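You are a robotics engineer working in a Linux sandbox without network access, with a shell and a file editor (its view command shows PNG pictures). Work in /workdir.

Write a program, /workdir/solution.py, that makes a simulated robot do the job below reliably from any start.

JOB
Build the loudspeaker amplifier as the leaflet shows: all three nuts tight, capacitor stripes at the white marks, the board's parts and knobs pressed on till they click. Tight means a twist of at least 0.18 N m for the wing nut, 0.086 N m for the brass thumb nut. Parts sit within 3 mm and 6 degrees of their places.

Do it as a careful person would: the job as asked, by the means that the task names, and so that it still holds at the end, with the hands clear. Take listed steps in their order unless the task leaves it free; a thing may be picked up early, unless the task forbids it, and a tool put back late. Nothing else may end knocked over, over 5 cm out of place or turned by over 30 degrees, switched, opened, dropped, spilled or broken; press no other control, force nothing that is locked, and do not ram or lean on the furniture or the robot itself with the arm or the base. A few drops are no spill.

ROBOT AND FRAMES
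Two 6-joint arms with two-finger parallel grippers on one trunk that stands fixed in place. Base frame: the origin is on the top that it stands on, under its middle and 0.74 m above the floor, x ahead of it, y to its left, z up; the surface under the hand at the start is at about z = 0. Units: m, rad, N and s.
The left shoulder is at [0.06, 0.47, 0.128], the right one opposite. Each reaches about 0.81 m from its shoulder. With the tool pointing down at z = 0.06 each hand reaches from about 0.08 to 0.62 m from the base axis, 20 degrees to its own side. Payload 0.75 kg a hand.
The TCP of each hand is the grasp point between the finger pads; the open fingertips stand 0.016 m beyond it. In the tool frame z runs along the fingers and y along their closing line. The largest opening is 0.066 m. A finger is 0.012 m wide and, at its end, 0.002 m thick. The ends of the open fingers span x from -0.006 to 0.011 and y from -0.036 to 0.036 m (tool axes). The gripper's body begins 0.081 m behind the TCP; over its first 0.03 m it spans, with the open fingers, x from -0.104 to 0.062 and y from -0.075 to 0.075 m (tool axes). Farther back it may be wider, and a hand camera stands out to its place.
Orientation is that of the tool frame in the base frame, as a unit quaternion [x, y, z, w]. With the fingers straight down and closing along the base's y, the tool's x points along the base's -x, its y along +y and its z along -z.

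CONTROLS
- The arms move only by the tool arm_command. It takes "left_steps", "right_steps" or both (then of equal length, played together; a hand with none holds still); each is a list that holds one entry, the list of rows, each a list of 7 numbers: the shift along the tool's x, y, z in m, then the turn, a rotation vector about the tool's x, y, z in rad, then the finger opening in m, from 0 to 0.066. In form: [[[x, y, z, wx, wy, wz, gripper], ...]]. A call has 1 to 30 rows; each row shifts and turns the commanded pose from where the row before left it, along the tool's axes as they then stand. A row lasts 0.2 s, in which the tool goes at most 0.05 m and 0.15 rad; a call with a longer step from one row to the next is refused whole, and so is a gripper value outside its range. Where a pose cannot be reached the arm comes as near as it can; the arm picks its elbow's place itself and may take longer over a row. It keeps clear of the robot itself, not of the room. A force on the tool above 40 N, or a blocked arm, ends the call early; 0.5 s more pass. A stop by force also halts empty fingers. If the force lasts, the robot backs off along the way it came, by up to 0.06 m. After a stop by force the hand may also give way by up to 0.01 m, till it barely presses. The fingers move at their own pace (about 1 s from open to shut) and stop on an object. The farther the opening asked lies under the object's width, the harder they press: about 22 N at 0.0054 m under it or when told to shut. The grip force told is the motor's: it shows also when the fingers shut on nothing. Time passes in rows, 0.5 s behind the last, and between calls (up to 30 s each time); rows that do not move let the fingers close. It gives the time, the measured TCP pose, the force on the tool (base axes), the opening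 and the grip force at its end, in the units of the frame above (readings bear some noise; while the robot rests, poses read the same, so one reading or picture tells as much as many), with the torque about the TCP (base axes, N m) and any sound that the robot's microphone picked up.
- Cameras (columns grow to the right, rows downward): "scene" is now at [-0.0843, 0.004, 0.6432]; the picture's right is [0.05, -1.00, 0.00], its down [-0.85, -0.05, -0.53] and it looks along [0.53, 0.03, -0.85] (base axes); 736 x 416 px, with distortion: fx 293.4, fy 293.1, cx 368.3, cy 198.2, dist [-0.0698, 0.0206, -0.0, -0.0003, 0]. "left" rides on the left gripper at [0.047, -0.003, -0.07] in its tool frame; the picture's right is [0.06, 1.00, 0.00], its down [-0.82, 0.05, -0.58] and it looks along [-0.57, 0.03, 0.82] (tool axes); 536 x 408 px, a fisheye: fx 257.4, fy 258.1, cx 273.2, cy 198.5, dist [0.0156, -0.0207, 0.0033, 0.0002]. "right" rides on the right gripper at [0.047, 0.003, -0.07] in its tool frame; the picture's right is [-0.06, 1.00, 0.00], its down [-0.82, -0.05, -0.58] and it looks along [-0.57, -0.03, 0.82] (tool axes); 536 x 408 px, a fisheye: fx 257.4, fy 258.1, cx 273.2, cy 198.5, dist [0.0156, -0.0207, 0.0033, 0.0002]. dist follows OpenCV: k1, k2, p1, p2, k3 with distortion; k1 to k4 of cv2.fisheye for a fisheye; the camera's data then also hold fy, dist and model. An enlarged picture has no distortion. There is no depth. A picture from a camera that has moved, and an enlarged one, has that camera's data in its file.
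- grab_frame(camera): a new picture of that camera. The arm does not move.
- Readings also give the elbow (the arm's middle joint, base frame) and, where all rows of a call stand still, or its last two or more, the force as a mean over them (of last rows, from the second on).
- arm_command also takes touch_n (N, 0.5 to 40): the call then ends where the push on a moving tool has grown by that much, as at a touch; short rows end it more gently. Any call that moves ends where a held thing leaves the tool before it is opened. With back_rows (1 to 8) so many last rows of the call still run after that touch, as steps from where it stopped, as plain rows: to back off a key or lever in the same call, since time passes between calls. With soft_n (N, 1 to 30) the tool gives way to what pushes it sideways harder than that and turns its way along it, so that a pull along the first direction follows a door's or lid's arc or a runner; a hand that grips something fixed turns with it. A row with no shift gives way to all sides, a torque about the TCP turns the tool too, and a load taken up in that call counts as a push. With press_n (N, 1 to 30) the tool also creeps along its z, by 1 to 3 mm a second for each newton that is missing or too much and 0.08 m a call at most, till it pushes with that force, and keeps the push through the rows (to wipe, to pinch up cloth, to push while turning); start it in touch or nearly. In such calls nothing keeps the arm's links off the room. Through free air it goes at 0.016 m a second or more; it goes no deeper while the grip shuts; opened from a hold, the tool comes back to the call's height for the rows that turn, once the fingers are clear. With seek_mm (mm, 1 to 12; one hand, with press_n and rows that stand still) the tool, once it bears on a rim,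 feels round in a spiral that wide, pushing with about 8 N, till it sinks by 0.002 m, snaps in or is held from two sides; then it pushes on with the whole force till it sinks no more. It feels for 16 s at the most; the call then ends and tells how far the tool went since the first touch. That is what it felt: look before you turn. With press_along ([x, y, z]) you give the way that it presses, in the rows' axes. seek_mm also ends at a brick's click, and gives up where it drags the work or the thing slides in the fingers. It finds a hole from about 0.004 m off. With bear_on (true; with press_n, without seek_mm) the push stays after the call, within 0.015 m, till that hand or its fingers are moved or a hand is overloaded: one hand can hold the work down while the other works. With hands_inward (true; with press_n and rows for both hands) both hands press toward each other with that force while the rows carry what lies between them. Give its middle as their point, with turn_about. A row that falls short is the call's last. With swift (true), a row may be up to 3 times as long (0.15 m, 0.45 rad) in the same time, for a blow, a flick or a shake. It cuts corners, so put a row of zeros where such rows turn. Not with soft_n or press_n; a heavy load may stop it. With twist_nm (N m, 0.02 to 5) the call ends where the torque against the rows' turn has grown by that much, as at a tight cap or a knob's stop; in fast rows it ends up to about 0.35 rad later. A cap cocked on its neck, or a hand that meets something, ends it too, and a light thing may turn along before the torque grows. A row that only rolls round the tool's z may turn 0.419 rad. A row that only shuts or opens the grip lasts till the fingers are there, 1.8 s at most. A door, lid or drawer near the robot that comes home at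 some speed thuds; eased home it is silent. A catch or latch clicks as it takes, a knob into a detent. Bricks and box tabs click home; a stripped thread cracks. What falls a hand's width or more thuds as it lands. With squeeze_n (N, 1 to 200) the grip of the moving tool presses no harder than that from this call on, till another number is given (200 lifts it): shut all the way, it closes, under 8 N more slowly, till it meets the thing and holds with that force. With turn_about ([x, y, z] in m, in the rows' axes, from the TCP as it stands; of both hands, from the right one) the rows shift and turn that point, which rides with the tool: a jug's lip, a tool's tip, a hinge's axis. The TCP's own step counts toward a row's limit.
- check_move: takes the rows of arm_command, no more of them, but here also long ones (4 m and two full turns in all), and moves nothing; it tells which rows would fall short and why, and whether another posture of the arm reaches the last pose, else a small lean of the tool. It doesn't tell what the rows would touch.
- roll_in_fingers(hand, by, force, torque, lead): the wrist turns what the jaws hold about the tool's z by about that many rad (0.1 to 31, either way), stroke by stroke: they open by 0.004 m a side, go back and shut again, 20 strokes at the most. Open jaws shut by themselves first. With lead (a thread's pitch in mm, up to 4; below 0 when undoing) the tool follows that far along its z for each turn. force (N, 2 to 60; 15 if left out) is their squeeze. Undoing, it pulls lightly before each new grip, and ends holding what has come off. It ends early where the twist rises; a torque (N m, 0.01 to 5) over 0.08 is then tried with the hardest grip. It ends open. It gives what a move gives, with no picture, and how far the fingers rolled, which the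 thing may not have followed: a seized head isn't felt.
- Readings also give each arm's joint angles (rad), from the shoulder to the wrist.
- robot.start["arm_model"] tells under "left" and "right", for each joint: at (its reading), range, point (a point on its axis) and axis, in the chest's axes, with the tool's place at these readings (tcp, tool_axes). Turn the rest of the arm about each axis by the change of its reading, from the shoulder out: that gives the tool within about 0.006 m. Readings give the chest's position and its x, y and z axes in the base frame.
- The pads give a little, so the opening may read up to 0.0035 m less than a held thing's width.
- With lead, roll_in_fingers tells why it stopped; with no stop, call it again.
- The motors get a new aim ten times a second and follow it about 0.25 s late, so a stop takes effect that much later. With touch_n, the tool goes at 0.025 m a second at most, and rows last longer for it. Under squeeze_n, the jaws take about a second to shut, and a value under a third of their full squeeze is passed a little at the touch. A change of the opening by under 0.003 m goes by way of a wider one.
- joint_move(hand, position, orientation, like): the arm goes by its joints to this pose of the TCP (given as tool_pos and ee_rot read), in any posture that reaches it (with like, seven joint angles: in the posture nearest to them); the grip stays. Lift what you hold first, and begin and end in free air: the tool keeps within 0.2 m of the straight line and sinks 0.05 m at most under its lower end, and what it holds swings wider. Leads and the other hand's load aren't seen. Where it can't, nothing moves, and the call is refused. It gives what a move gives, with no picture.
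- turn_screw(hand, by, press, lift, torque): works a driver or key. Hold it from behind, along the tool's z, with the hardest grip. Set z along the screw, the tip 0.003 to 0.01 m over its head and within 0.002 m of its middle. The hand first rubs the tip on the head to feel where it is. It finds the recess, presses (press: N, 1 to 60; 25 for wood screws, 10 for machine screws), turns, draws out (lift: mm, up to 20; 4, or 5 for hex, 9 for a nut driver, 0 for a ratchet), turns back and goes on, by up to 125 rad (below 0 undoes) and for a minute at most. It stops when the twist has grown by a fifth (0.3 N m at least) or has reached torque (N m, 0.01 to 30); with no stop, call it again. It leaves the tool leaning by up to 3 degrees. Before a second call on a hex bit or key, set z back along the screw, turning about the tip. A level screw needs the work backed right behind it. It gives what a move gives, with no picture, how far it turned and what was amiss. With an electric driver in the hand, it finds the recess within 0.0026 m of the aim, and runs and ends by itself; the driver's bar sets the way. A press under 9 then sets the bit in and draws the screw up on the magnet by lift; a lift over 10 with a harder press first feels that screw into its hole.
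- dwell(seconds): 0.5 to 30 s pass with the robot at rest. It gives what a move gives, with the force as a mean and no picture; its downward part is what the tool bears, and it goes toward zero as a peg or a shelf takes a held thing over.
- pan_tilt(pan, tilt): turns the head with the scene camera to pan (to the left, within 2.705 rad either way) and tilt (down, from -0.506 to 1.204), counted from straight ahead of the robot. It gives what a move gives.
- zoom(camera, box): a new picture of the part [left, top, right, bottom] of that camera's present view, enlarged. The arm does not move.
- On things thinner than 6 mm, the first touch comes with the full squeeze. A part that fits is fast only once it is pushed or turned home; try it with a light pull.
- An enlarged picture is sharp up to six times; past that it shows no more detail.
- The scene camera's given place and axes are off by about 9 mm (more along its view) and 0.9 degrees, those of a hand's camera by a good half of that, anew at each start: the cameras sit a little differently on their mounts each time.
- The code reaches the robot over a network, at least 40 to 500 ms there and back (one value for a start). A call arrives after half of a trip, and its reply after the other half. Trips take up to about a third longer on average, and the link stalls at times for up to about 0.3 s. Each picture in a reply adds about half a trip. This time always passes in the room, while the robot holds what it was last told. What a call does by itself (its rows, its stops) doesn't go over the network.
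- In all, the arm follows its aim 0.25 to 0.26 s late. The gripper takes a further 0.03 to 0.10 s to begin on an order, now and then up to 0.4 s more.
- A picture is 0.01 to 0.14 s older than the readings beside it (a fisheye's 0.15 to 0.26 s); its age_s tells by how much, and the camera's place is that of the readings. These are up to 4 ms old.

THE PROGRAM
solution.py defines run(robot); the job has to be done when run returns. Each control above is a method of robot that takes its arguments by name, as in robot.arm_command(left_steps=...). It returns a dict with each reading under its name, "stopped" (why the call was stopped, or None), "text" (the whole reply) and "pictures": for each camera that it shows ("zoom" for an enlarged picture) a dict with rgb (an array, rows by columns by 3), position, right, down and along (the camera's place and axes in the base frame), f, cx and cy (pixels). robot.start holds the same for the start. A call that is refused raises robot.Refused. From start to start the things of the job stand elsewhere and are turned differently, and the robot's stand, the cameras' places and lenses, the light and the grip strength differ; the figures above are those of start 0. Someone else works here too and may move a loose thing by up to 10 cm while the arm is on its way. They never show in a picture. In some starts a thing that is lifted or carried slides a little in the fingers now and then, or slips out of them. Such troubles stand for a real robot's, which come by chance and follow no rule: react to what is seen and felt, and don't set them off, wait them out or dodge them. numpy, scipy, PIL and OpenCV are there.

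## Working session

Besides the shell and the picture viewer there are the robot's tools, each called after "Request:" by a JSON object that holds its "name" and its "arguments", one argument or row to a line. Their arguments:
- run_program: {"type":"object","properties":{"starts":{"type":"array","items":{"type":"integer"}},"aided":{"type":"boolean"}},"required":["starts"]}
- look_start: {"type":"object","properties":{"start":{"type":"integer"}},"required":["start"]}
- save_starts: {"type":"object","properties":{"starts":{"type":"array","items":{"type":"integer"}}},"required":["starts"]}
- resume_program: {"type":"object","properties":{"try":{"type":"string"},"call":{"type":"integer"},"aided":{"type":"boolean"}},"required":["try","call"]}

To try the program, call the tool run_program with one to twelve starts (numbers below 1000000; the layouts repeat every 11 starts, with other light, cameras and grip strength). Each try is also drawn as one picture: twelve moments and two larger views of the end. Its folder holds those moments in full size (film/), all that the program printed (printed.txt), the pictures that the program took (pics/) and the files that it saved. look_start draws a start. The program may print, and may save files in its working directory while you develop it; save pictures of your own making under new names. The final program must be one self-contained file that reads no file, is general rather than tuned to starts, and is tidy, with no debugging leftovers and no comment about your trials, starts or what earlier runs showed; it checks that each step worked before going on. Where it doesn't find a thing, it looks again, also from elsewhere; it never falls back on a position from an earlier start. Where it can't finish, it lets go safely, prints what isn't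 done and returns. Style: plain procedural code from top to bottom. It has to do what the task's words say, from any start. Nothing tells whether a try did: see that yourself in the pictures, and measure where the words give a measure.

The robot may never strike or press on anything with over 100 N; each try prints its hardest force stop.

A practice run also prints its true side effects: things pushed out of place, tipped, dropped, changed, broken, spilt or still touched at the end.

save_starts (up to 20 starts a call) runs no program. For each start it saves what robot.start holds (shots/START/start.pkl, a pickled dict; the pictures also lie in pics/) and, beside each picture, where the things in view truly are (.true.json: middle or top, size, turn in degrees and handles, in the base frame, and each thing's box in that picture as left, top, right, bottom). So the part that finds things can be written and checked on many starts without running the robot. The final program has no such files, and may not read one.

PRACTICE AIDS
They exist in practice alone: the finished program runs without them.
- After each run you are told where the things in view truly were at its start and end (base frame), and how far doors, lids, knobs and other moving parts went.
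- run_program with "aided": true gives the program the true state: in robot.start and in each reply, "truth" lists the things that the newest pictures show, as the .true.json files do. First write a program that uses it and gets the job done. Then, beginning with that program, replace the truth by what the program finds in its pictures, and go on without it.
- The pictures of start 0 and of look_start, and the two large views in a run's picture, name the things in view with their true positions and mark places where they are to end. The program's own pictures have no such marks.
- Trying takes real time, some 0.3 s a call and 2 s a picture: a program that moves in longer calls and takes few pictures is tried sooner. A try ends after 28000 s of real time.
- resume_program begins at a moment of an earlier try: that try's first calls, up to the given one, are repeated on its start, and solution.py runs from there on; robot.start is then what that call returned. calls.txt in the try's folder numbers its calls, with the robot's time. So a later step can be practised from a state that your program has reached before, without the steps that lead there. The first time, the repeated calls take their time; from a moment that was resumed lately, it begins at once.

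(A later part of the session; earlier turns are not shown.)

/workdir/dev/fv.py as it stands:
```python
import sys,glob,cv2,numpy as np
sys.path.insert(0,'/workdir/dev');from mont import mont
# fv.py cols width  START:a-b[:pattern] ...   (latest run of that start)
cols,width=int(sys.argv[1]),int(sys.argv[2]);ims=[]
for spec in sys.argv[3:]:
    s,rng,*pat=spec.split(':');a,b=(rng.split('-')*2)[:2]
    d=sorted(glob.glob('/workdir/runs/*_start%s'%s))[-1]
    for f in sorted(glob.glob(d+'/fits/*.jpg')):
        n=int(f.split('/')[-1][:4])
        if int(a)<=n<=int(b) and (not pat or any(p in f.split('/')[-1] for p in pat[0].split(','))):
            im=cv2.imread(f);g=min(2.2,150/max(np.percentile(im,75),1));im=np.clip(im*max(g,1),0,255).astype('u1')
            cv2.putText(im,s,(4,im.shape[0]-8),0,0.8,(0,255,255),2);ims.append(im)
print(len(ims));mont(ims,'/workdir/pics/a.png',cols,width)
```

```bash
cd /workdir && cat src/j_skills.py
```

```text
# ---------------------------------------------------------------- looking closely

# How far a held part may be from where it is thought to be.
LOOKED_AT, JUST_TAKEN, PUSHED = 0.4 * MM, 1.2 * MM, 2 * MM


def around(hand, point, but=None):
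    """What may hide or back a thing near this point in a hand's picture."""
    sunk = [(shape, raised(pose, -2 * MM)) for shape, pose in fixtures()[1:] + things_in_place(but)]
    return near(sunk, point, 0.05) + [fingers_of(hand)]


def look_at(hand, thing):
    """Fits a loose thing where it is expected in a hand's picture."""
    kind, pose = thing['kind'], thing['pose']
    shape, reach = SHAPES[kind], 0.008
    picture = hand_picture(hand, corners_of(shape, pose, reach))
    middle = moved(pose, shape['centre'])
    angles = np.arange(-90, 90, 12) if kind == 'wing nut' else [0] if PARTS[kind][2] == 0 and abs(pose[2, 2]) > 0.9 else [0, -6, 6]
    poses = [nudged(pose, np.r_[0, 0, 0, 0, 0, angle]) for angle in np.radians(angles)]
    belief = spread_about(middle, pose, (6, 6, 1.2), (3, 3, 10))
    found = best_fit(picture, kind, poses, reach, belief, around(hand, middle, thing), guesses=[pose])
    note('look', kind, found['score'], found['share'], twist_between(pose, found['pose']) * 1000)  # DBG
    note_fit('look ' + kind, picture, [(shape, found['pose'])], around(hand, middle, thing))  # DBG
    return found


def look_for(hand, thing):
    """Finds a loose thing where it is expected; if that leaves doubt, in any other way in which it could lie nearby."""
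    kind, expected, found = thing['kind'], thing['pose'], look_at(hand, thing)
    shape = SHAPES[kind]
    if found['score'] < (0.3 if kind in ('board', 'transformer', 'wing nut') else 0.45):
        picture = hand_picture(hand, corners_of(shape, expected, 0.03))
        others = around(hand, moved(expected, shape['centre']), thing)
        again = fit(picture, shape, found['pose'], spread(1, 1), others, (5, 3, 2))
        thing['pose'] = None
        rivals = find_kind(picture, kind, [fingers_of(hand)])
        thing['pose'] = expected
        note('second look', again['score'], [(round(one['score'], 2), (twist_between(found['pose'], one['pose']) * 1000).round()) for one in rivals])  # DBG
        note_fit('second ' + kind, picture, [(shape, one['pose']) for one in rivals[:1]], others)  # DBG
        if rivals and rivals[0]['score'] > again['score'] + 0.1:
            return rivals[0]
    if found['score'] < 0.22 / (1 + misses_at(kind, expected)):
        missed(thing)
    return found


def look_in_hand(hand):
    """Fits the held part between the fingers: as it was, slid down by its weight, or tipped over between the pads."""
    held = ARMS[hand]['held']
    shape = SHAPES[held['kind']]
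    picture = hand_picture(hand, corners_of(shape, tool_pose(hand) @ held['grip'], 0.005))
    picture['gain'] = 1.4 * picture['gain']
    tool, fingers = tool_pose(hand), [fingers_of(hand)]
    pose, pads = tool @ held['grip'], moved(tool, PAD_POINT)
    rough = facing(picture, moved(pose, shape['centre']), 1.5 * shape['size'] + 0.005, min(shape['size'] / 40, 0.4 * MM))
    leans = [np.arctan2(one[2, 0], one[2, 2]) for one in (tool, held['carried'])]
    trials = [('still', 0.0, tool, (0.6, 0.15, 0.12), 0.3)]
    trials += [('slid', 0.0, tool @ about_y(lean), (held['doubt'] / MM / 3, 0.15, 4), 0.5) for lean in leans[:1 + int(abs(wrapped(leans[0] - leans[1])) > 0.3)]]
    trials += [('tipped', tip, tool, (0.6, 0.15, 2), 12) for tip in np.radians([0, -25, 25, -55, 55, -85, 85])]
    best, best_merit = pose, 0.1
    for way, tip, axes, shifts, pitch in trials:
        if way == 'tipped' and best_merit > (0.3 if tip else 0.4 if held['doubt'] < PUSHED else 1):
            continue
        belief = spread_about(pads, pose, shifts, (0.3, pitch, 0.8), axes)
        start = shift(*pads) @ frame(rotation(tip * tool[:3, 1])) @ shift(*-pads) @ pose
        found = fit(rough, shape, start, belief, fingers, (14, 10, 7, 5, 3), step=3)
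        found = fit(picture, shape, found['pose'], belief, fingers, (6, 4, 3, 2), start)
        across, _, up = (found['pose'] - pose)[:3, 3] @ axes[:3, :3]
        if way == 'still':
            merit = found['score'] * np.exp(-0.1 * (across / held['doubt']) ** 2)
        elif held['doubt'] >= PUSHED or way == 'slid' and up < 0:
            merit = found['score'] * 0.8 - 0.02
        else:
            merit = found['score'] * 0.8 - (0.1 if way == 'slid' else 0.16)
        if merit > best_merit:
            best, best_merit = found['pose'], merit
        if way != 'tipped' or best is found['pose']: note('in hand', held['kind'], way, found['score'], twist_between(held['grip'], inv(tool) @ found['pose'])[[0, 2, 4]] * 1000, 'CHOSEN' * (best is found['pose']))  # DBG
    note_fit('hand ' + held['kind'], picture, [(shape, best)], fingers)  # DBG
    held.update(grip=inv(tool) @ best, carried=tool, doubt=LOOKED_AT if best is not pose else held['doubt'])


def look_at_seat(hand, carrier, seat):
    """Where a seat is for this arm, from a wide picture of what carries it, which is known anew from that."""
    shape, pose = SHAPES[carrier], pose_of(carrier)
    point = (pose @ seat)[:3, 3]
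    picture = hand_picture(hand)
    others = [one for one in things_in_place() if one[0] is not shape] + [fingers_of(hand)] + held_by(hand)
    belief = spread_about(point, pose, (1.5, 1.5, 0.7), (0.15, 0.15, 0.5))
    found = fit(picture, shape, pose, belief, others, (12, 9, 7, 5, 3, 2))
    if found['edges'] < 0.5:
        belief = spread_about(point, pose, (8, 8, 0.7), (0.15, 0.15, 3))
        wider = fit(picture, shape, pose, belief, others, (36, 28, 20, 14, 9, 7, 5, 3, 2))
        found = wider if wider['edges'] > found['edges'] + 0.05 else found
    note('seat', carrier, found['score'], found['edges'], found['count'], twist_between(pose @ seat, found['pose'] @ seat) * 1000)  # DBG
    note_fit('seat ' + carrier, picture, [(shape, found['pose'])], others)  # DBG
    if found['edges'] < 0.2:
        raise RuntimeError(f'the {carrier} is not where it was')
    follow_fixture('chassis' if carrier == 'board' else carrier, pose @ seat, found['pose'] @ seat)
    return found['pose'] @ seat


def look_at_seated(hand, thing):
    """Finds a part's seat, and how high the part stands over it (None if the part isn't there)."""
    kind = thing['kind']
    seat = look_at_seat(hand, STEPS[kind][0], thing['seat'])
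    thing['pose'] = turned_like(seat, thing['pose']) if kind in NUTS else seat
    found = look_at(hand, thing)
    thing['pose'] = turned_like(seat, found['pose']) if kind in NUTS else seat
    sight = unit(moved(found['pose'], SHAPES[kind]['centre']) - (tool_pose(hand) @ ARMS[hand]['mount'])[:3, 3])
    off, rise = np.cross(sight, found['pose'][:3, 3] - seat[:3, 3]), np.cross(sight, UP)
    height = np.clip(off @ rise / (rise @ rise + 0.03), -3 * MM, entry_of(kind, thing['seat']))
    note('SEATED', kind, found['score'], height * 1000, norm(off - height * rise) * 1000, norm(rise), thing['fast'], tru())  # DBG
    return seat, height if found['score'] > 0.12 and norm(off - height * rise) < 3.5 * MM else None


def turned_like(pose, like):
    """The pose turned about its z so as to come nearest to another."""
    turn = pose[:3, :3].T @ like[:3, :3]
    return pose @ about_z(np.arctan2(turn[1, 0] - turn[0, 1], turn[0, 0] + turn[1, 1]))


def spun_like(kind, pose, like):
    """Of the poses that a part can't be told from, the one nearest to another."""
    if PARTS[kind][2] == 0:
        return turned_like(pose, like)
    return min((pose @ spin for spin in spins(kind)), key=lambda one: norm(twist_between(one, like)[3:]))


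# ---------------------------------------------------------------- handling a part

def grips(hand, width):
    return -4.5 * MM < ARMS[hand]['width'] - width < 2 * MM


def missed(thing):
    WORLD['misses'].append((thing['kind'], thing['pose']))
    thing.update(pose=None, last=thing['pose'])
    raise RuntimeError(f'the {thing["kind"]} is not where it was')


def sits_as_planned(move):
    """Looks at the held part, and tells whether it sits in the fingers nearly as the move has it."""
    thing, planned = move['thing'], inv(move['hold'])
    if ARMS[move['hand']]['width'] < SHUT:
        raise RuntimeError(f'the {thing["kind"]} has slipped out')
    look_in_hand(move['hand'])
    thing['grip'] = spun_like(thing['kind'], thing['grip'], planned)
    change = twist_between(planned, thing['grip'])
    return norm(change[:3]) < 5 * MM and norm(change[3:]) < 0.2


def take(move):
    """Picks a part up. Gives False if it lies or sits otherwise than the move was planned for."""
    hand, thing = move['hand'], move['thing']
    arm, kind = ARMS[hand], thing['kind']
    arm['opening'] = min(move['width'] + 2 * PLAY, WIDEST)
    travel(hand, raised(move['start'] @ move['hold'], HOVER), 2)
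    thing.update(pose=move['start'], tries=thing['tries'] + 1)
    thing['pose'] = pose = spun_like(kind, look_for(hand, thing)['pose'], move['start'])
    change = twist_between(move['start'], pose)
    if norm(change[:3]) > 6 * MM or norm(change[3:]) > 0.2:
        note('REPLAN', change * 1000)  # DBG
        return False
    arm['opening'] = min(move['width'] + PLAY, WIDEST)
    goal = (turned_like(pose, move['start']) if is_round(kind) else pose) @ move['hold']
    lower_onto(hand, goal, PAD_POINT, (0.022, 0.012, 0.005), 1.1 * MM)
    note('at grip', twist_between(goal, tool_pose(hand)) * 1000)  # DBG
    if norm(miss_of(tool_pose(hand), goal, PAD_POINT)[:3]) > 4.5 * MM:
        raise RuntimeError(f'the fingers do not get round the {kind}')
    grip = inv(tool_pose(hand)) @ pose
    set_grip(hand, 0.0)
    note('shut', arm['width'] * 1000, move['width'] * 1000, twist_between(goal, tool_pose(hand)) * 1000)  # DBG
    if arm['width'] < SHUT:
        missed(thing)
    if not grips(hand, move['width']):
        raise RuntimeError(f'the fingers did not close on the {kind} as they should')
    middle = moved(grip, np.array(GRIPS[kind][0]) * MM)
    grip = shift(y=-middle[1]) @ grip
    thing.update(pose=None, last=pose, grip=grip, width=move['width'], carried=goal, doubt=JUST_TAKEN)
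    arm['held'] = thing
    glide(hand, raised(goal, HOVER), 0.03, 2)
    return sits_as_planned(move)


def height_over(hand, seat):
    return (inv(seat) @ tool_pose(hand) @ ARMS[hand]['held']['grip'])[2, 3]


def bring(move, height):
    """Carries the held part to a height over its goal. Tells whether it still sits as planned."""
    travel(move['hand'], raised(move['goal'], height) @ inv(move['thing']['grip']), 2)
    return sits_as_planned(move)


def sink(hand, seat, level):
    """Lowers the held part to a level over a seat, or till it stays well behind. Gives the height that it gets to."""
    start, first = tool_pose(hand), height_over(hand, seat)
    aim = height = first
    while aim > level and height - aim < 4 * MM:
        aim = max(level, aim - (9 * MM if aim == first else 6 * MM if first - aim < 15 * MM else 12 * MM))
        glide(hand, raised(start, aim - first), 0.01, 1, bearing=True)
        height = height_over(hand, seat)
        note('sink', height * 1000, aim * 1000)  # DBG
    return height


def withdraw(hand, opening):
    """Takes the load off the hand, opens it and lifts it clear."""
    steer(hand, [ARMS[hand]['joints']])
    set_grip(hand, opening)
    glide(hand, raised(tool_pose(hand), HOVER), 0.03, 2)


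def let_go(hand):
    thing, ARMS[hand]['held'] = ARMS[hand]['held'], None
    thing['pose'] = tool_pose(hand) @ thing['grip']
    withdraw(hand, thing['width'] + 0.7 * PLAY)


def set_down(move):
    """Rests the held part on a free spot or in its slot in the tray, to be taken in another grip."""
    hand, thing, goal = move['hand'], move['thing'], move['goal']
    if not bring(move, HOVER):
        return
    if move['slot']:
        goal = look_at_seat(hand, 'small tray', inv(WORLD['small tray']) @ goal)
        if not thread_on(hand, goal, 6 * MM):
            return fumble(hand)
        sink(hand, goal, -2 * MM)
    else:
        lower_onto(hand, raised(goal, 4 * MM) @ inv(thing['grip']), PAD_POINT, (0.012, 0.004), 3 * MM)
        sink(hand, frame(None, goal[:3, 3]), -3 * MM)
    let_go(hand)
    thing.update(pose=goal if move['slot'] else shift(*(thing['pose'] - goal)[:2, 3]) @ goal, fumbles=0)
    thing['pose'] = look_for(hand, thing)['pose']


def lay_down(hand):
    """Puts the held part on the nearest free spot in whatever way it hangs."""
    thing = ARMS[hand]['held']
    shape = SHAPES[thing['kind']]
    for spot in sorted(free_spots(shape['size'], room(thing)), key=lambda spot: norm(spot - tool_pose(hand)[:3, 3])):
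        pose = about_z(np.arctan2(*(spot - SHOULDERS[hand])[1::-1])) @ about_y(np.pi)
        lowest = min(moved(pose @ thing['grip'], shape['point'])[:, 2].min(), -0.017)
        pose = shift(*spot - [*moved(pose @ thing['grip'], shape['centre'])[:2], lowest]) @ pose
        if within_limits(hand, joints_for(hand, raised(pose, HOVER))):
            travel(hand, raised(pose, HOVER))
            sink(hand, frame(None, (pose @ thing['grip'])[:3, 3]), -2 * MM)
            let_go(hand)
            thing.update(pose=None, last=thing['pose'], fumbles=0)
            return


def entry_of(kind, seat):
    """How far over its seat a part meets its guide; the plain studs are shorter than the threaded ones."""
    plain = kind == 'spacer' and (seat[0, 3] - BOARD_MIDDLE * MM) * seat[1, 3] < 0
    return (STEPS[kind][2] - 4 * plain) * MM


def offer(hand, seat, entry):
    """Lowers the held part onto the guide that begins so high over a seat. Gives the height that it gets to."""
    thing = ARMS[hand]['held']
    foot = moved(thing['grip'], (0, 0, SHAPES[thing['kind']]['low'][2]))
    lower_onto(hand, raised(seat, entry + 2.5 * MM) @ inv(thing['grip']), foot, (0.016, 0.009, 0.004), 0.7 * MM)
    note('offered', twist_between(seat, tool_pose(hand) @ thing['grip']) * 1000)  # DBG
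    height = sink(hand, seat, entry - 5.5 * MM)
    note('sunk', (inv(seat) @ tool_pose(hand) @ thing['grip'])[:3, 3] * 1000)  # DBG
    return height


def thread_on(hand, seat, entry):
    """Gets the held part onto its bolt or stud or into its slot, feeling for it if need be. Tells whether it did."""
    if offer(hand, seat, entry) > entry - 2.5 * MM:
        thing = ARMS[hand]['held']  # DBG
        snap(hand, 'sunk ' + thing['kind'], corners_of(SHAPES[thing['kind']], seat, 0.012))  # DBG
        press(hand, 5, 3, seek_mm=3)
        note('sought', (inv(seat) @ tool_pose(hand) @ thing['grip'])[:3, 3] * 1000)  # DBG
        snap(hand, 'sought ' + thing['kind'], corners_of(SHAPES[thing['kind']], seat, 0.012))  # DBG
    held = ARMS[hand]['held']
    place = (inv(seat) @ tool_pose(hand) @ held['grip'])[:3, 3]
    return place[2] < entry - 2.5 * MM and norm(place[:2]) < max(4.5 * MM, 0.3 * SHAPES[held['kind']]['size'])


def click_on(hand, seat, entry):
    """Presses the held part on till it clicks, feeling for its holes if it stays on their rims. Tells whether it clicked."""
    WORLD['clicked'] = False
    offer(hand, seat, entry)
    for force, feel in ((6, False), (6, True), (10, False)):
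        if not WORLD['clicked']:
            press(hand, force, 3 if feel else 10, **{'seek_mm': 4} if feel else {})
            thing = ARMS[hand]['held']  # DBG
            note('pressed', force, feel, (inv(seat) @ tool_pose(hand) @ thing['grip'])[:3, 3] * 1000)  # DBG
            if not WORLD['clicked']: snap(hand, 'pressed ' + thing['kind'], corners_of(SHAPES[thing['kind']], seat, 0.012))  # DBG
    return WORLD['clicked']


def fumble(hand):
    """Lifts a part that did not go on, for another try."""
    note('FUMBLE')  # DBG
    thing = ARMS[hand]['held']
    thing.update(fumbles=thing['fumbles'] + 1, doubt=PUSHED)
    steer(hand, [ARMS[hand]['joints']])
    glide(hand, raised(tool_pose(hand), 0.025), 0.03)


def put_on(move):
    """Puts the held part on its seat and lets go; a nut gets its first turn."""
    hand, thing = move['hand'], move['thing']
    kind, carrier = thing['kind'], STEPS[thing['kind']][0]
    entry, clicks = entry_of(kind, move['seat']), carrier == 'board' and kind not in NUTS
    if not bring(move, entry + 0.022):
        return
    seat = pose_of(carrier) @ move['seat'] if kind == 'board' else look_at_seat(hand, carrier, move['seat'])
    if not (click_on if clicks else thread_on)(hand, seat, entry):
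        return fumble(hand)
    thing.update(seat=move['seat'], hand=hand, fast=0, done=clicks,
                 over=inv(WORLD['chassis']) @ raised(seat @ inv(thing['grip']), HOVER))
    if kind in NUTS:
        joints, point = ARMS[hand]['joints'], moved(thing['grip'], (0, 0, 0))
        place = moved(tool_pose(hand), point)
        stroke(hand, raised(tool_pose(hand), -5 * MM), point, place, joints[5], min(joints[5] + 4, 2.1))
    elif not clicks:
        thing['fast'] = int(sink(hand, seat, -2 * MM) < 2.5 * MM)
    let_go(hand)
    thing['pose'] = turned_like(pose_of(carrier) @ move['seat'], thing['pose']) if kind in NUTS else pose_of(carrier) @ move['seat']
    if clicks: snap(hand, 'done ' + kind, corners_of(SHAPES[kind], seat, 0.012))  # DBG


# ---------------------------------------------------------------- turning a nut

def twist(hand, reply):
    return -read_pose(reply, hand)[:3, 2] @ reply[hand + '_wrist_torque']


def rolled_to(hand, pose, point, place, angle):
    """The readings for a pose with the hand rolled to an angle, and a point of it brought over a place by the wrist."""
    joints = np.r_[joints_for(hand, pose)[:5], angle]
    return by_wrist(hand, joints, point, np.r_[(place - moved(tool_pose(hand, joints), point))[:2], 0])


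def stroke(hand, pose, point, place, start, end):
    """Rolls the hand from one angle to another about a point of it, which stays over a place, or till the twist grows."""
    angles = np.linspace(start, end, min(int(abs(end - start) / 0.14) + 2, 31))[1:]
    return steer(hand, [rolled_to(hand, pose, point, place, angle) for angle in angles], twist_nm=0.1)


def stroke_start(hand, pose, length, thing):
    """The wrist's reading from which strokes of this length have the most room."""
    angles = np.arange(-2.55, 2.81, 0.1) - ARMS[hand]['offsets'][5]
    joints = np.c_[np.tile(joints_for(hand, pose)[:5], (len(angles), 1)), angles]
    gap = gaps(hand, joints, BODY_BALLS, room(thing))[1][:, :len(BODY_BALLS)].min(1)
    starts = angles[angles + length + 0.7 < angles[-1]]
    rooms = [gap[(angles > start - 0.3) & (angles < start + length + 0.7)].min() for start in starts]
    note('stroke room', max(rooms) * 1000)  # DBG
    return starts[np.argmax(np.array(rooms) - 1e-4 * starts)]


def tighten(hand, kind):
    """Turns on in small steps while the twist is high. Tells whether the nut is tight."""
    enough, slipping = NUTS[kind][2:]
    readings = []
    while len(readings) < 50 and ARMS[hand]['joints'][5] + ARMS[hand]['offsets'][5] < 2.9 and ARMS[hand]['width'] > 0.009:
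        readings.append(twist(hand, roll(hand, 0.025, 2)))
        if readings[-1] > enough - 0.04:
            readings += [twist(hand, roll(hand, 0, 1)) for _ in range(3)]
        note('tighten', readings[-1], ARMS[hand]['joints'][5] * 1000, ARMS[hand]['width'] * 1000)  # DBG
        if len(readings) > 3 and np.mean(readings[-4:]) > enough or len(readings) > 15 and np.mean(readings[-12:]) > slipping:
            return True
        if len(readings) > 4 and np.mean(readings[-5:]) < 0.085:
            break
    return False


def screw_down(hand, thing, seat, height):
    """Comes down on a nut that is on its thread, runs it down stroke by stroke and tightens it."""
    arm, kind = ARMS[hand], thing['kind']
    pitch, length = NUTS[kind][:2]
    opening = max(GRIPS[kind][1]) * MM + 1.2 * PLAY
    lean, trim = WORLD['chassis'] @ thing['over'], np.zeros(3)
    lean = shift(*-moved(lean, PAD_POINT * UP)) @ lean
    start = stroke_start(hand, shift(*moved(seat, (0, 0, 0.007))) @ lean, length, thing)
    wings = arm['joints'][5] + heading(inv(tool_pose(hand)) @ thing['pose'])
    for count in range(20):
        begin = start + ((wings - start + 0.3) % np.pi - 0.3) * (kind == 'wing nut')
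        place = moved(seat, (0, 0, max(height + 0.006, 0.0075)))
        set_grip(hand, opening)
        roll(hand, begin - arm['joints'][5], int(abs(begin - arm['joints'][5]) / 0.4) + 1)
        for _ in range(4):
            pose = shift(*place + trim * UP) @ lean
            joints = rolled_to(hand, pose, PAD_POINT, place + trim, begin)
            if count == 0:
                lower_onto(hand, tool_pose(hand, joints), PAD_POINT, (0.022, 0.012, 0.005), 1.1 * MM)
                break
            steer(hand, np.linspace(arm['joints'], joints, 3)[[-1, -1]])
            miss = place - moved(tool_pose(hand), PAD_POINT)
            trim = np.clip(trim + 0.6 * miss, [-0.004, -0.004, -0.01], [0.004, 0.004, 0.01])
            note('regrip', miss * 1000, trim * 1000)  # DBG
            if norm(miss[:2]) < 2 * MM and abs(miss[2]) < 2.5 * MM:
                break
        set_grip(hand, 0.0)
        if arm['width'] < (min(GRIPS[kind][1]) - 3) * MM:
            raise RuntimeError(f'the fingers slip off the {kind}')
        reply = stroke(hand, pose, PAD_POINT, place + trim, begin, start + length)
        note('turn', begin, arm['joints'][5], 'w', arm['width'] * 1000, 'twist', twist(hand, reply), 'h', height * 1000, (place - moved(tool_pose(hand), PAD_POINT)) * 1000, reply['stopped'])  # DBG
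        wings = arm['joints'][5]
        height -= (wings - begin) * pitch * MM / (2 * np.pi)
        if (reply['stopped'] or twist(hand, reply) > 0.1) and tighten(hand, kind):
            thing['fast'] += 1
            break
    withdraw(hand, opening)
```

```bash
cd /workdir && cat dev/n.sh; cat dev/dbg.py dev/xp.py; W=170 dev/n.sh 022_start121 396 446 "lower\|route" | head -60
```

```text
#!/bin/bash
# dev/n.sh RUN FROM TO [exclude]: notes of a run between two calls, without the chatter
awk -v a=${2:-0} -v b=${3:-99999} '{n=substr($1,2)+0; if (n>=a && n<=b) print}' /workdir/runs/$1*/notes.txt | grep -v -E "\] (CHECKP|at grip|lower|route|truth${4:+|$4})" | sed -E 's/^\[([0-9]+) p[0-9]+ [0-9]+s [0-9]+m\]/\1/; s/  +/ /g; s/\[ /[/g' | cut -c1-${W:-150}

# ---- development helpers (never part of the final file)
import pickle, time, os, copy
np.set_printoptions(precision=2, suppress=True, linewidth=200)
DBG = dict(calls=0, pics=0, time=0.0, t0=time.time(), truth=None)
def _txt(a):
    if isinstance(a, (float, np.floating)): return '%.3g' % a
    return str(a)
def note(*a):
    with open('notes.txt', 'a') as f: f.write('[%d p%d %.0fs %.0fm] ' % (DBG['calls'], DBG['pics'], DBG['time'], (time.time() - DBG['t0']) / 60) + ' '.join(_txt(x) for x in a) + '\n')
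def _dump(x):
    with open('log.pkl', 'ab') as f: pickle.dump(x, f)
def note_call(control, arguments, reply):
    DBG['calls'] += 1; DBG['time'] = reply.get('time', DBG['time']); DBG['pics'] += len(reply.get('pictures') or {})
    if 'sound' in reply['text'].lower() or 'click' in reply['text'] or 'heard' in reply['text']: note('SOUND', [l for l in reply['text'].split('\n') if not l.startswith(('left', 'right', 'chest', 'head', 'time'))])
    if reply.get('truth') is not None: DBG['truth'] = reply['truth']
    _dump(dict(what='call', n=DBG['calls'], pic=DBG['pics'], control=control, arguments=arguments,
               reply={k: v for k, v in reply.items() if k != 'pictures' and (k != 'truth' or reply.get('pictures'))},
               tools={h: tool_pose(h) for h in ARMS}))
def _state(full=False):
    arms = {h: {k: v for k, v in a.items() if full or k not in ('lens', 'views')} for h, a in ARMS.items()}
    world = {k: v for k, v in WORLD.items() if k != 'robot' and (full or k not in ('scene lens', 'bench', 'obstacles'))}
    if full:
        for d, k in [(a, 'lens') for a in arms.values()] + [(world, 'scene lens')]:
            if k in d: d[k] = dict(d[k], rgb=np.zeros(d[k]['rgb'].shape[:2] + (0,), 'u1'))
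    return world, arms
def note_picture(tag, picture):
    _dump(dict(what='picture', tag=tag, n=DBG['calls'], pic=DBG['pics'], picture={k: v for k, v in picture.items() if k != 'rgb'}, state=_state()))
def checkpoint(tag='', *extra):
    with open('state_%04d.pkl' % DBG['calls'], 'wb') as f: pickle.dump((_state(True), DBG['calls'], extra), f)
    note('CHECKPOINT', tag)
def restore(robot, path):
    (world, arms), DBG['calls'], *extra = pickle.load(open(path, 'rb'))
    WORLD.update(world, robot=robot); ARMS.update(arms); take_readings(robot.start)
    for a in ARMS.values(): a.setdefault('aim', np.eye(4)); a.setdefault('loaded', False)
    WORLD.setdefault('misses', []); WORLD.setdefault('clicked', False); WORLD.setdefault('dice', np.random.default_rng(0))
    for t in WORLD['things']: t.setdefault('seat', None); t.setdefault('fumbles', 0); t.setdefault('last', WORLD['mat'])
    return extra[0] if extra else None
def note_fit(tag, picture, things, others=()):
    im = np.ascontiguousarray(picture['rgb'][:, :, ::-1])
    for i, (s, T) in enumerate(things):
        e = outline(picture, s, T, [t for j, t in enumerate(things) if j != i] + list(others), 6)
        if len(e['spot']) == 0: continue
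        off, m = match_edges(picture, e, 2)
        for p, a, b in zip(e['spot'], off, m):
            cv2.circle(im, tuple(int(v) for v in p * 8), 7, (0, 255, 0) if abs(a) < 1 and b > 0.3 else (255, 0, 255), -1, cv2.LINE_AA, 3)
    cv2.putText(im, '%d %s' % (DBG['calls'], tag), (4, 18), 0, 0.6, (0, 255, 255), 2)
    os.makedirs('fits', exist_ok=True)
    cv2.imwrite('fits/%04d_%s.jpg' % (DBG['calls'], tag.replace(' ', '_')), im)
def note_scene(picture):
    os.makedirs('fits', exist_ok=True)
    cv2.imwrite('fits/%04d_scene.jpg' % DBG['calls'], picture['rgb'][:, :, ::-1])
    _dump(dict(what='scene', n=DBG['calls'], picture={k: v for k, v in picture.items() if k != 'rgb'}, state=_state()))
def crashed(troubles):
    import traceback
    note('CRASH', traceback.format_exc().replace('\n', ' | ')[-900:])
    if troubles > 5: raise RuntimeError('crashes')
    return True
def overtime():
    late = time.time() - DBG['t0'] > 60 * CAP_MIN
    if late: note('OVERTIME')
    return late
def give_up(kind):
    note('GIVE UP', kind)
    for h, a in ARMS.items():
        if a['held'] and a['width'] > SHUT and a['held']['seat'] is None: lay_down(h)
    for t in WORLD['things']:
        if t['seat'] is not None and not t['done']: t['done'] = True
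    if kind == 'board': raise RuntimeError('no board')
    recover()
    return True
CAP_MIN = 105

TN = ['wing']
def tru():
    return [(x['name'][:12], x['centre'], x['foot_top_z'], x['yaw'], x['tilt']) for x in DBG['truth'] or [] if any(n in x['name'] for n in TN)]
def snap(hand, tag, points=None):
    p = hand_picture(hand, points); note_fit(tag, p, [])
    note('truth', tag, tru())
def say(r, hand, tag=''):
    t = [l for l in r['text'].split('\n') if not l.startswith(('left', 'right', 'chest', 'head', 'time'))]
    T = tool_pose(hand)
    note(' ', tag, 'xyz', T[:3, 3] * 1000, 'q6 %.3f w %.1f' % (ARMS[hand]['joints'][5], ARMS[hand]['width'] * 1000), 'F', r[hand + '_ft_force'], 'Tz %.3f' % (read_pose(r, hand)[:3, 2] @ r[hand + '_wrist_torque']), r['stopped'], t)
    return r
399 look spacer 0.774 1 [0.18 -0.17 -0.18 -43.77 -47.94 10.14]
399 MOVE spacer right 0.87 seat [0.49 0.03 0.01] lean 30 w 0.012 None
401 look spacer 0.352 1 [-0.21 0.1 -0.03 62.92 65.07 6.47]
402 find spacer [0.41, 0.11, 0.58, 0.14]
402 second look 0.388 [(0.58, array([-62., 230., -12., -1798., 722., -1756.])), (0.41, array([0., -0., -0., -1131., 1087., 30.]))]
402 REPLAN [-61.96 230.09 -12.04 -1057.73 -1078.91 3.4 ]
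402 MOVE spacer left 0.157 seat [0.49 0.03 0.01] lean 10 w 0.012 None
405 look spacer 0.00913 1 [-0.69 -1.09 0.04 -0.38 -0.46 0.03]
406 find spacer [0.14]
406 second look 0.0215 []
406 TROUBLE spacer the spacer is not where it was
430 fixture chassis 0.881 [0.29 -0.39 -0.35 0.57 0.01 1.18]
430 fixture small tray 0.909 [-0.15 0.12 0.34 -0.28 0.08 0.12]
430 fixture large tray 0.672 [-0.09 0.17 -0.29 -0.82 0.17 0.48]
430 find spacer [0.35, 0.01, 0.01, 0.01, 0.32, 0.75, 0.19, 0.16, 0.01, 0.04, 0.01, 0.07, 0.01, 0.01, 0.02, 0.33]
430 found spacer 1 [array([0.4 , -0.26, 0.02])]
430 MOVE spacer right 1.15 seat [0.5 0.03 0.01] lean 35 w 0.012 None
432 look spacer 0.346 1 [-0.48 0.09 -0.17 29.89 33.89 -10.79]
433 find spacer [0.42, 0.18, 0.0, 0.12, 0.22]
433 second look 0.39 [(np.float64(0.42), array([0., -0., -0., -1133., 1081., 45.]))]
440 TROUBLE spacer the fingers do not get round the spacer
```

```bash
cd /workdir && W=170 dev/n.sh 022_start125 505 545 "lower\|route" | head -40; echo; W=170 dev/n.sh 022_start125 680 712 "route" | head -40; echo;  W=170 dev/n.sh 022_start126 440 464 "lower\|route" | head -30
```

```text
505 regrip [1.04 0.45 -1.07] [0.7 1.07 0.28]
507 turn -2.61 1.58 w 14.3 twist 0.05 h 1.81 [3.27 0.64 -1.64] None
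510 regrip [-0.67 1.29 -1.27] [0.3 1.85 -0.48]
512 turn -2.61 1.58 w 14.6 twist 0.046 h 1.34 [2.87 0.67 -1.78] None
515 regrip [0.65 -0.38 -3.03] [0.69 1.62 -2.3 ]
516 regrip [0.65 -0.48 -3.03] [1.08 1.34 -4.12]
517 regrip [0.65 -0.48 -2.53] [1.47 1.05 -5.64]
518 regrip [0.56 -0.51 -0.74] [1.81 0.75 -6.09]
520 turn -2.61 1.57 w 14.9 twist 0.0481 h 0.876 [3.62 0.49 0.76] None
523 regrip [-25.7 12.29 0.89] [-4. 4. -5.56]
524 regrip [-24.66 12.35 1.33] [-4. 4. -4.76]
525 regrip [-24.63 12.43 1.32] [-4. 4. -3.97]
526 regrip [-23.88 11.81 0.92] [-4. 4. -3.42]
527 TROUBLE thumb nut the fingers slip off the thumb nut

680 tighten 0.111 1.77e+03 14.5
681 tighten 0.076 1.8e+03 14.5
682 tighten 0.0878 1.82e+03 14.5
683 tighten 0.134 1.84e+03 14.5
684 tighten 0.116 1.87e+03 14.5
685 tighten 0.129 1.89e+03 14.5
686 tighten 0.11 1.92e+03 14.5
687 tighten 0.141 1.94e+03 14.5
688 tighten 0.13 1.96e+03 14.5
689 tighten 0.12 1.99e+03 14.5
690 tighten 0.12 2.02e+03 14.5
691 tighten 0.177 2.04e+03 14.5
692 tighten 0.139 2.06e+03 14.6
696 tighten 0.0751 2.09e+03 14.6
700 seat board 0.291 0.486 363 [-0.27 2.33 0.49 -0.28 1.4 7. ]
701 look thumb nut 0.266 1 [-0.73 0.04 -0.16 -4.54 -2.11 -0.63]
701 SEATED thumb nut 0.266 0.941 0.419 0.43 1 []
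701 MOVE capacitor right 0.251 seat [0.31 0.09 0.02] lean 15 w 0.022 None
704 look capacitor 0.00385 1 [-0.08 1.05 0.03 -0.36 -0.06 105.98]
705 find capacitor []
705 second look 0.00641 []
705 TROUBLE capacitor the capacitor is not where it was

441 sought [1.19 -0.57 12.15]
442 FUMBLE
444 MOVE wing nut left 0.239 seat [0.38 0.04 0.04] lean 0.545 w 0.032 left
446 in hand wing nut still 0.082 [-1.71 -0.03 0.15] 
446 in hand wing nut slid 0.0851 [-0.21 -3.75 -0.2 ] 
447 seat chassis 0.635 0.635 380 [-0.04 -0.03 -0.19 1.06 0.86 -0.07]
453 offered [0.02 0. 13.43 -1.51 2.83 -1.4 ]
454 sink 8.23 5.5
454 sunk [0.63 -0.04 8.23]
459 seat chassis 0.685 0.739 610 [-0.05 -0.17 -0.65 0.45 2.44 -1.42]
460 look wing nut 0.153 0.917 [1.13 -4.46 -0.06 90.14 0.67 -733.76]
460 SEATED wing nut 0.153 1.58 4.53 0.379 0 []
460 TROUBLE wing nut the wing nut has not stayed on its seat
```

```bash
cd /workdir && cat dev/calls.py; python3 dev/calls.py 125 517 530; python3 dev/calls.py 121 433 441; W=170 dev/n.sh 022_start126 425 500 "tighten\|regrip\|sink" | head -50
```

```text
import sys,pickle,glob,numpy as np
np.set_printoptions(precision=1,suppress=True,linewidth=220)
def readlog(d):
    with open(d+'/log.pkl','rb') as f:
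        while True:
            try: yield pickle.load(f)
            except EOFError: return
d=sorted(glob.glob('/workdir/runs/*_start%s'%sys.argv[1]))[-1];a,b=int(sys.argv[2]),int(sys.argv[3])
for e in readlog(d):
    if e['what']=='call' and a<=e['n']<=b and e['control']!='zoom':
        r=e['reply'];A=e['arguments'];h='left' if 'left_steps' in A else 'right' if 'right_steps' in A else None
        if not h: print(e['n'],e['control']);continue
        rows=np.array(A[h+'_steps'][0]);T=e['tools'][h]
        print(e['n'],h[0],len(rows),'d',rows[:,:3].sum(0)*1000,'r',np.degrees(rows[:,3:6].sum(0)),'g%.0f'%(rows[-1,6]*1000),{k:v for k,v in A.items() if 'steps' not in k and k!='press_along'} or '','->',T[:3,3]*1000,'lean%.0f'%np.degrees(np.arccos(-T[2,2])),'w%.1f'%(r[h+'_width']*1000),'F',np.array(r[h+'_ft_force']),(r['stopped'] or '')[:50],r.get('heard') or '')
517 r 2 d [0.1 0.4 1.8] r [-0.1  0.  -0. ] g27  -> [284.4  52.   45. ] lean1 w26.8 F [ -4.3 -12.    0.9]  
518 r 2 d [0.1 0.4 1.5] r [-0.1  0.  -0. ] g27  -> [284.5  52.   43.2] lean1 w26.8 F [0.1 0.  2.5]  
519 r 2 d [0. 0. 0.] r [0. 0. 0.] g0  -> [285.7  51.5  42.8] lean0 w14.9 F [2.6 5.3 5.6]  
520 r 30 d [  2.2 -15.5  -0. ] r [  4.5   0.3 240.6] g0 {'twist_nm': 0.1} -> [286.2  51.5  41.8] lean1 w14.9 F [-3.  -6.9  2.4]  
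521 r 2 d [0. 0. 0.] r [0. 0. 0.] g27  -> [289.8  50.6  41.7] lean1 w26.4 F [ -4.8 -11.9   0.3]  
522 r 11 d [0. 0. 0.] r [   0.     0.  -240.3] g27  -> [310.5  39.6  41.8] lean2 w25.5 F [ 1.7 -7.   5.5]  
523 r 2 d [-5.5 -3.7  0.3] r [ 1.1 -1.6 -0.3] g27  -> [310.4  39.5  41.6] lean1 w25.5 F [10.  11.6  7.5]  
524 r 2 d [-2.4 -5.7 -0.6] r [ 1.7 -0.7 -0. ] g27  -> [309.6  39.4  41.2] lean0 w25.4 F [7.  0.6 4.3]  
525 r 2 d [-0.  -0.  -0.8] r [-0.  0.  0.] g27  -> [309.6  39.3  41.2] lean1 w25.5 F [ 6.8 -0.3  3.9]  
526 r 2 d [-0.  -0.  -0.8] r [-0.  0.  0.] g27  -> [308.9  39.9  41.6] lean1 w25.9 F [ -2.6 -20.   -0.5]  
527 r 2 d [0. 0. 0.] r [0. 0. 0.] g0  -> [298.8  46.   41.7] lean1 w0.1 F [6.2 3.  2.1]  
528 r 1 d [ 7.7 18.3 -3.1] r [-0.1  0.9  2. ] g0  -> [298.1  43.   38.2] lean1 w0.1 F [10.3 23.   2.1]  
529 r 2 d [0. 0. 0.] r [0. 0. 0.] g6  -> [300.9  40.3  38.4] lean1 w5.7 F [ 9.2 19.8  2.7]  
530 r 8 d [ -0.    4.8 -36.9] r [0.6 0.6 0.5] g6  -> [299.8  38.1  66.8] lean2 w5.7 F [-0.9  1.2 -6.2]  
434 r 2 d [6.3 5.4 8.2] r [ 0.1 -3.6  1. ] g21  -> [ 410.5 -270.5   52.1] lean57 w20.6 F [2.3 1.4 1.9]  
435 r 5 d [10.6 -3.3  0.6] r [ 0.7  0.9 -0.8] g21  -> [ 414.  -271.1   43.2] lean57 w20.6 F [-10.2  -1.5   4.2]  
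436 r 5 d [5.7 5.1 8.2] r [-0.9 -0.8  1.1] g21  -> [ 411.1 -271.8   34. ] lean57 w20.6 F [-2.5 -0.3  3.6]  
437 r 3 d [ 4.9 -0.8  2.1] r [0.3 0.4 0.1] g21  -> [ 410.5 -270.6   30.6] lean57 w20.3 F [-2.4 -0.5  5.1]  
438 r 1 d [-0.3 -3.3 -4.7] r [ 0.6  1.7 -0.1] g21  -> [ 410.5 -267.9   30.4] lean57 w20.3 F [-2.7 -0.4  6.8]  
439 r 1 d [ 6.5  1.4 -0.1] r [-0.4  1.9  1.2] g21  -> [ 410.6 -266.3   30.7] lean55 w20.1 F [-6.7 -0.4 12.2]  
440 r 1 d [ 7.6  2.5 -0.2] r [-0.7  2.2  1.4] g21  -> [ 410.2 -265.7   30.5] lean53 w19.6 F [-8.1  0.4 16.2]  
441 r 1 d [-8.9 -2.5  0.6] r [-0.2 -0.5 -1.1] g21  -> [ 410.2 -265.7   30.6] lean53 w19.7 F [-1.5  0.7 11. ]  
426 shut 29.2 32 [0.13 0.03 -0.28 -8.5 6.69 2.81]
428 in hand wing nut still 0.0912 [-0.56 0. -0.17] 
428 in hand wing nut slid 0.0882 [-0.22 -0.66 -0.79] 
430 in hand wing nut still 0.123 [-0.81 -0.01 0.06] CHOSEN
430 in hand wing nut slid 0.121 [-0.41 -0.65 -0.4 ] 
431 seat chassis 0.711 0.775 365 [-0.4 -0.14 -0.54 1.17 0.9 -0.54]
438 offered [-0.86 1.25 15. -2.75 8.87 -5.97]
439 sink 12 6
439 sunk [-1.56 1.07 11.97]
441 sought [1.19 -0.57 12.15]
442 FUMBLE
444 MOVE wing nut left 0.239 seat [0.38 0.04 0.04] lean 0.545 w 0.032 left
446 in hand wing nut still 0.082 [-1.71 -0.03 0.15] 
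446 in hand wing nut slid 0.0851 [-0.21 -3.75 -0.2 ] 
447 seat chassis 0.635 0.635 380 [-0.04 -0.03 -0.19 1.06 0.86 -0.07]
453 offered [0.02 0. 13.43 -1.51 2.83 -1.4 ]
454 sink 8.23 5.5
454 sunk [0.63 -0.04 8.23]
459 seat chassis 0.685 0.739 610 [-0.05 -0.17 -0.65 0.45 2.44 -1.42]
460 look wing nut 0.153 0.917 [1.13 -4.46 -0.06 90.14 0.67 -733.76]
460 SEATED wing nut 0.153 1.58 4.53 0.379 0 []
460 TROUBLE wing nut the wing nut has not stayed on its seat
484 fixture chassis 0.86 [0.51 0.14 -0.47 -1.09 -0.1 1.87]
484 fixture small tray 0.92 [0. -0. 0.22 0.36 0.02 0. ]
484 fixture large tray 0.956 [-0. -0. -0.23 -0.82 0.59 0.02]
484 find disc [0.24, 0.07, 0.14, 0.2, 0.1, 0.0]
484 found disc 1 []
484 find wing nut [0.33, 0.26, 0.78, 0.36, 0.19, 0.26, 0.19, 0.14, 0.21, 0.16]
484 found wing nut 1 [array([0.32, 0.07, 0.01])]
484 MOVE wing nut left 0.00272 seat [0.38 0.04 0.04] lean 0 w 0.032 None
486 look wing nut 0.26 1 [-0.42 -0.01 0.36 -16.76 -30.45 81.42]
487 find wing nut [0.19, 0.2, 0.22, 0.54, 0.46, 0.15, 0.34, 0.29, 0.19]
487 second look 0.547 [(0.54, array([-0., -0., -0., 16., 13., -3.])), (0.46, array([-17., -76., 6., -47., 1622., 442.])), (0.34, array([80., -82., -0., 3., 42., 1137.]))]
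492 shut 30.5 32 [0.38 -0.9 0.67 -5.04 -2.57 -1.27]
494 in hand wing nut still 0.169 [-0.73 -0.01 -0.15] CHOSEN
494 in hand wing nut slid 0.188 [-0.02 -1.7 -0.11] 
496 in hand wing nut still 0.239 [-0.19 -0.01 -0.34] CHOSEN
496 in hand wing nut slid 0.241 [0.03 -0.45 -0.32] 
497 seat chassis 0.726 0.726 381 [-0.35 -0.14 -0.46 1.21 0.93 -0.44]
```

```bash
cd /workdir && python3 dev/fv.py 4 1600 121:399-406 121:432-433 126:436-460
```

```text
13
```

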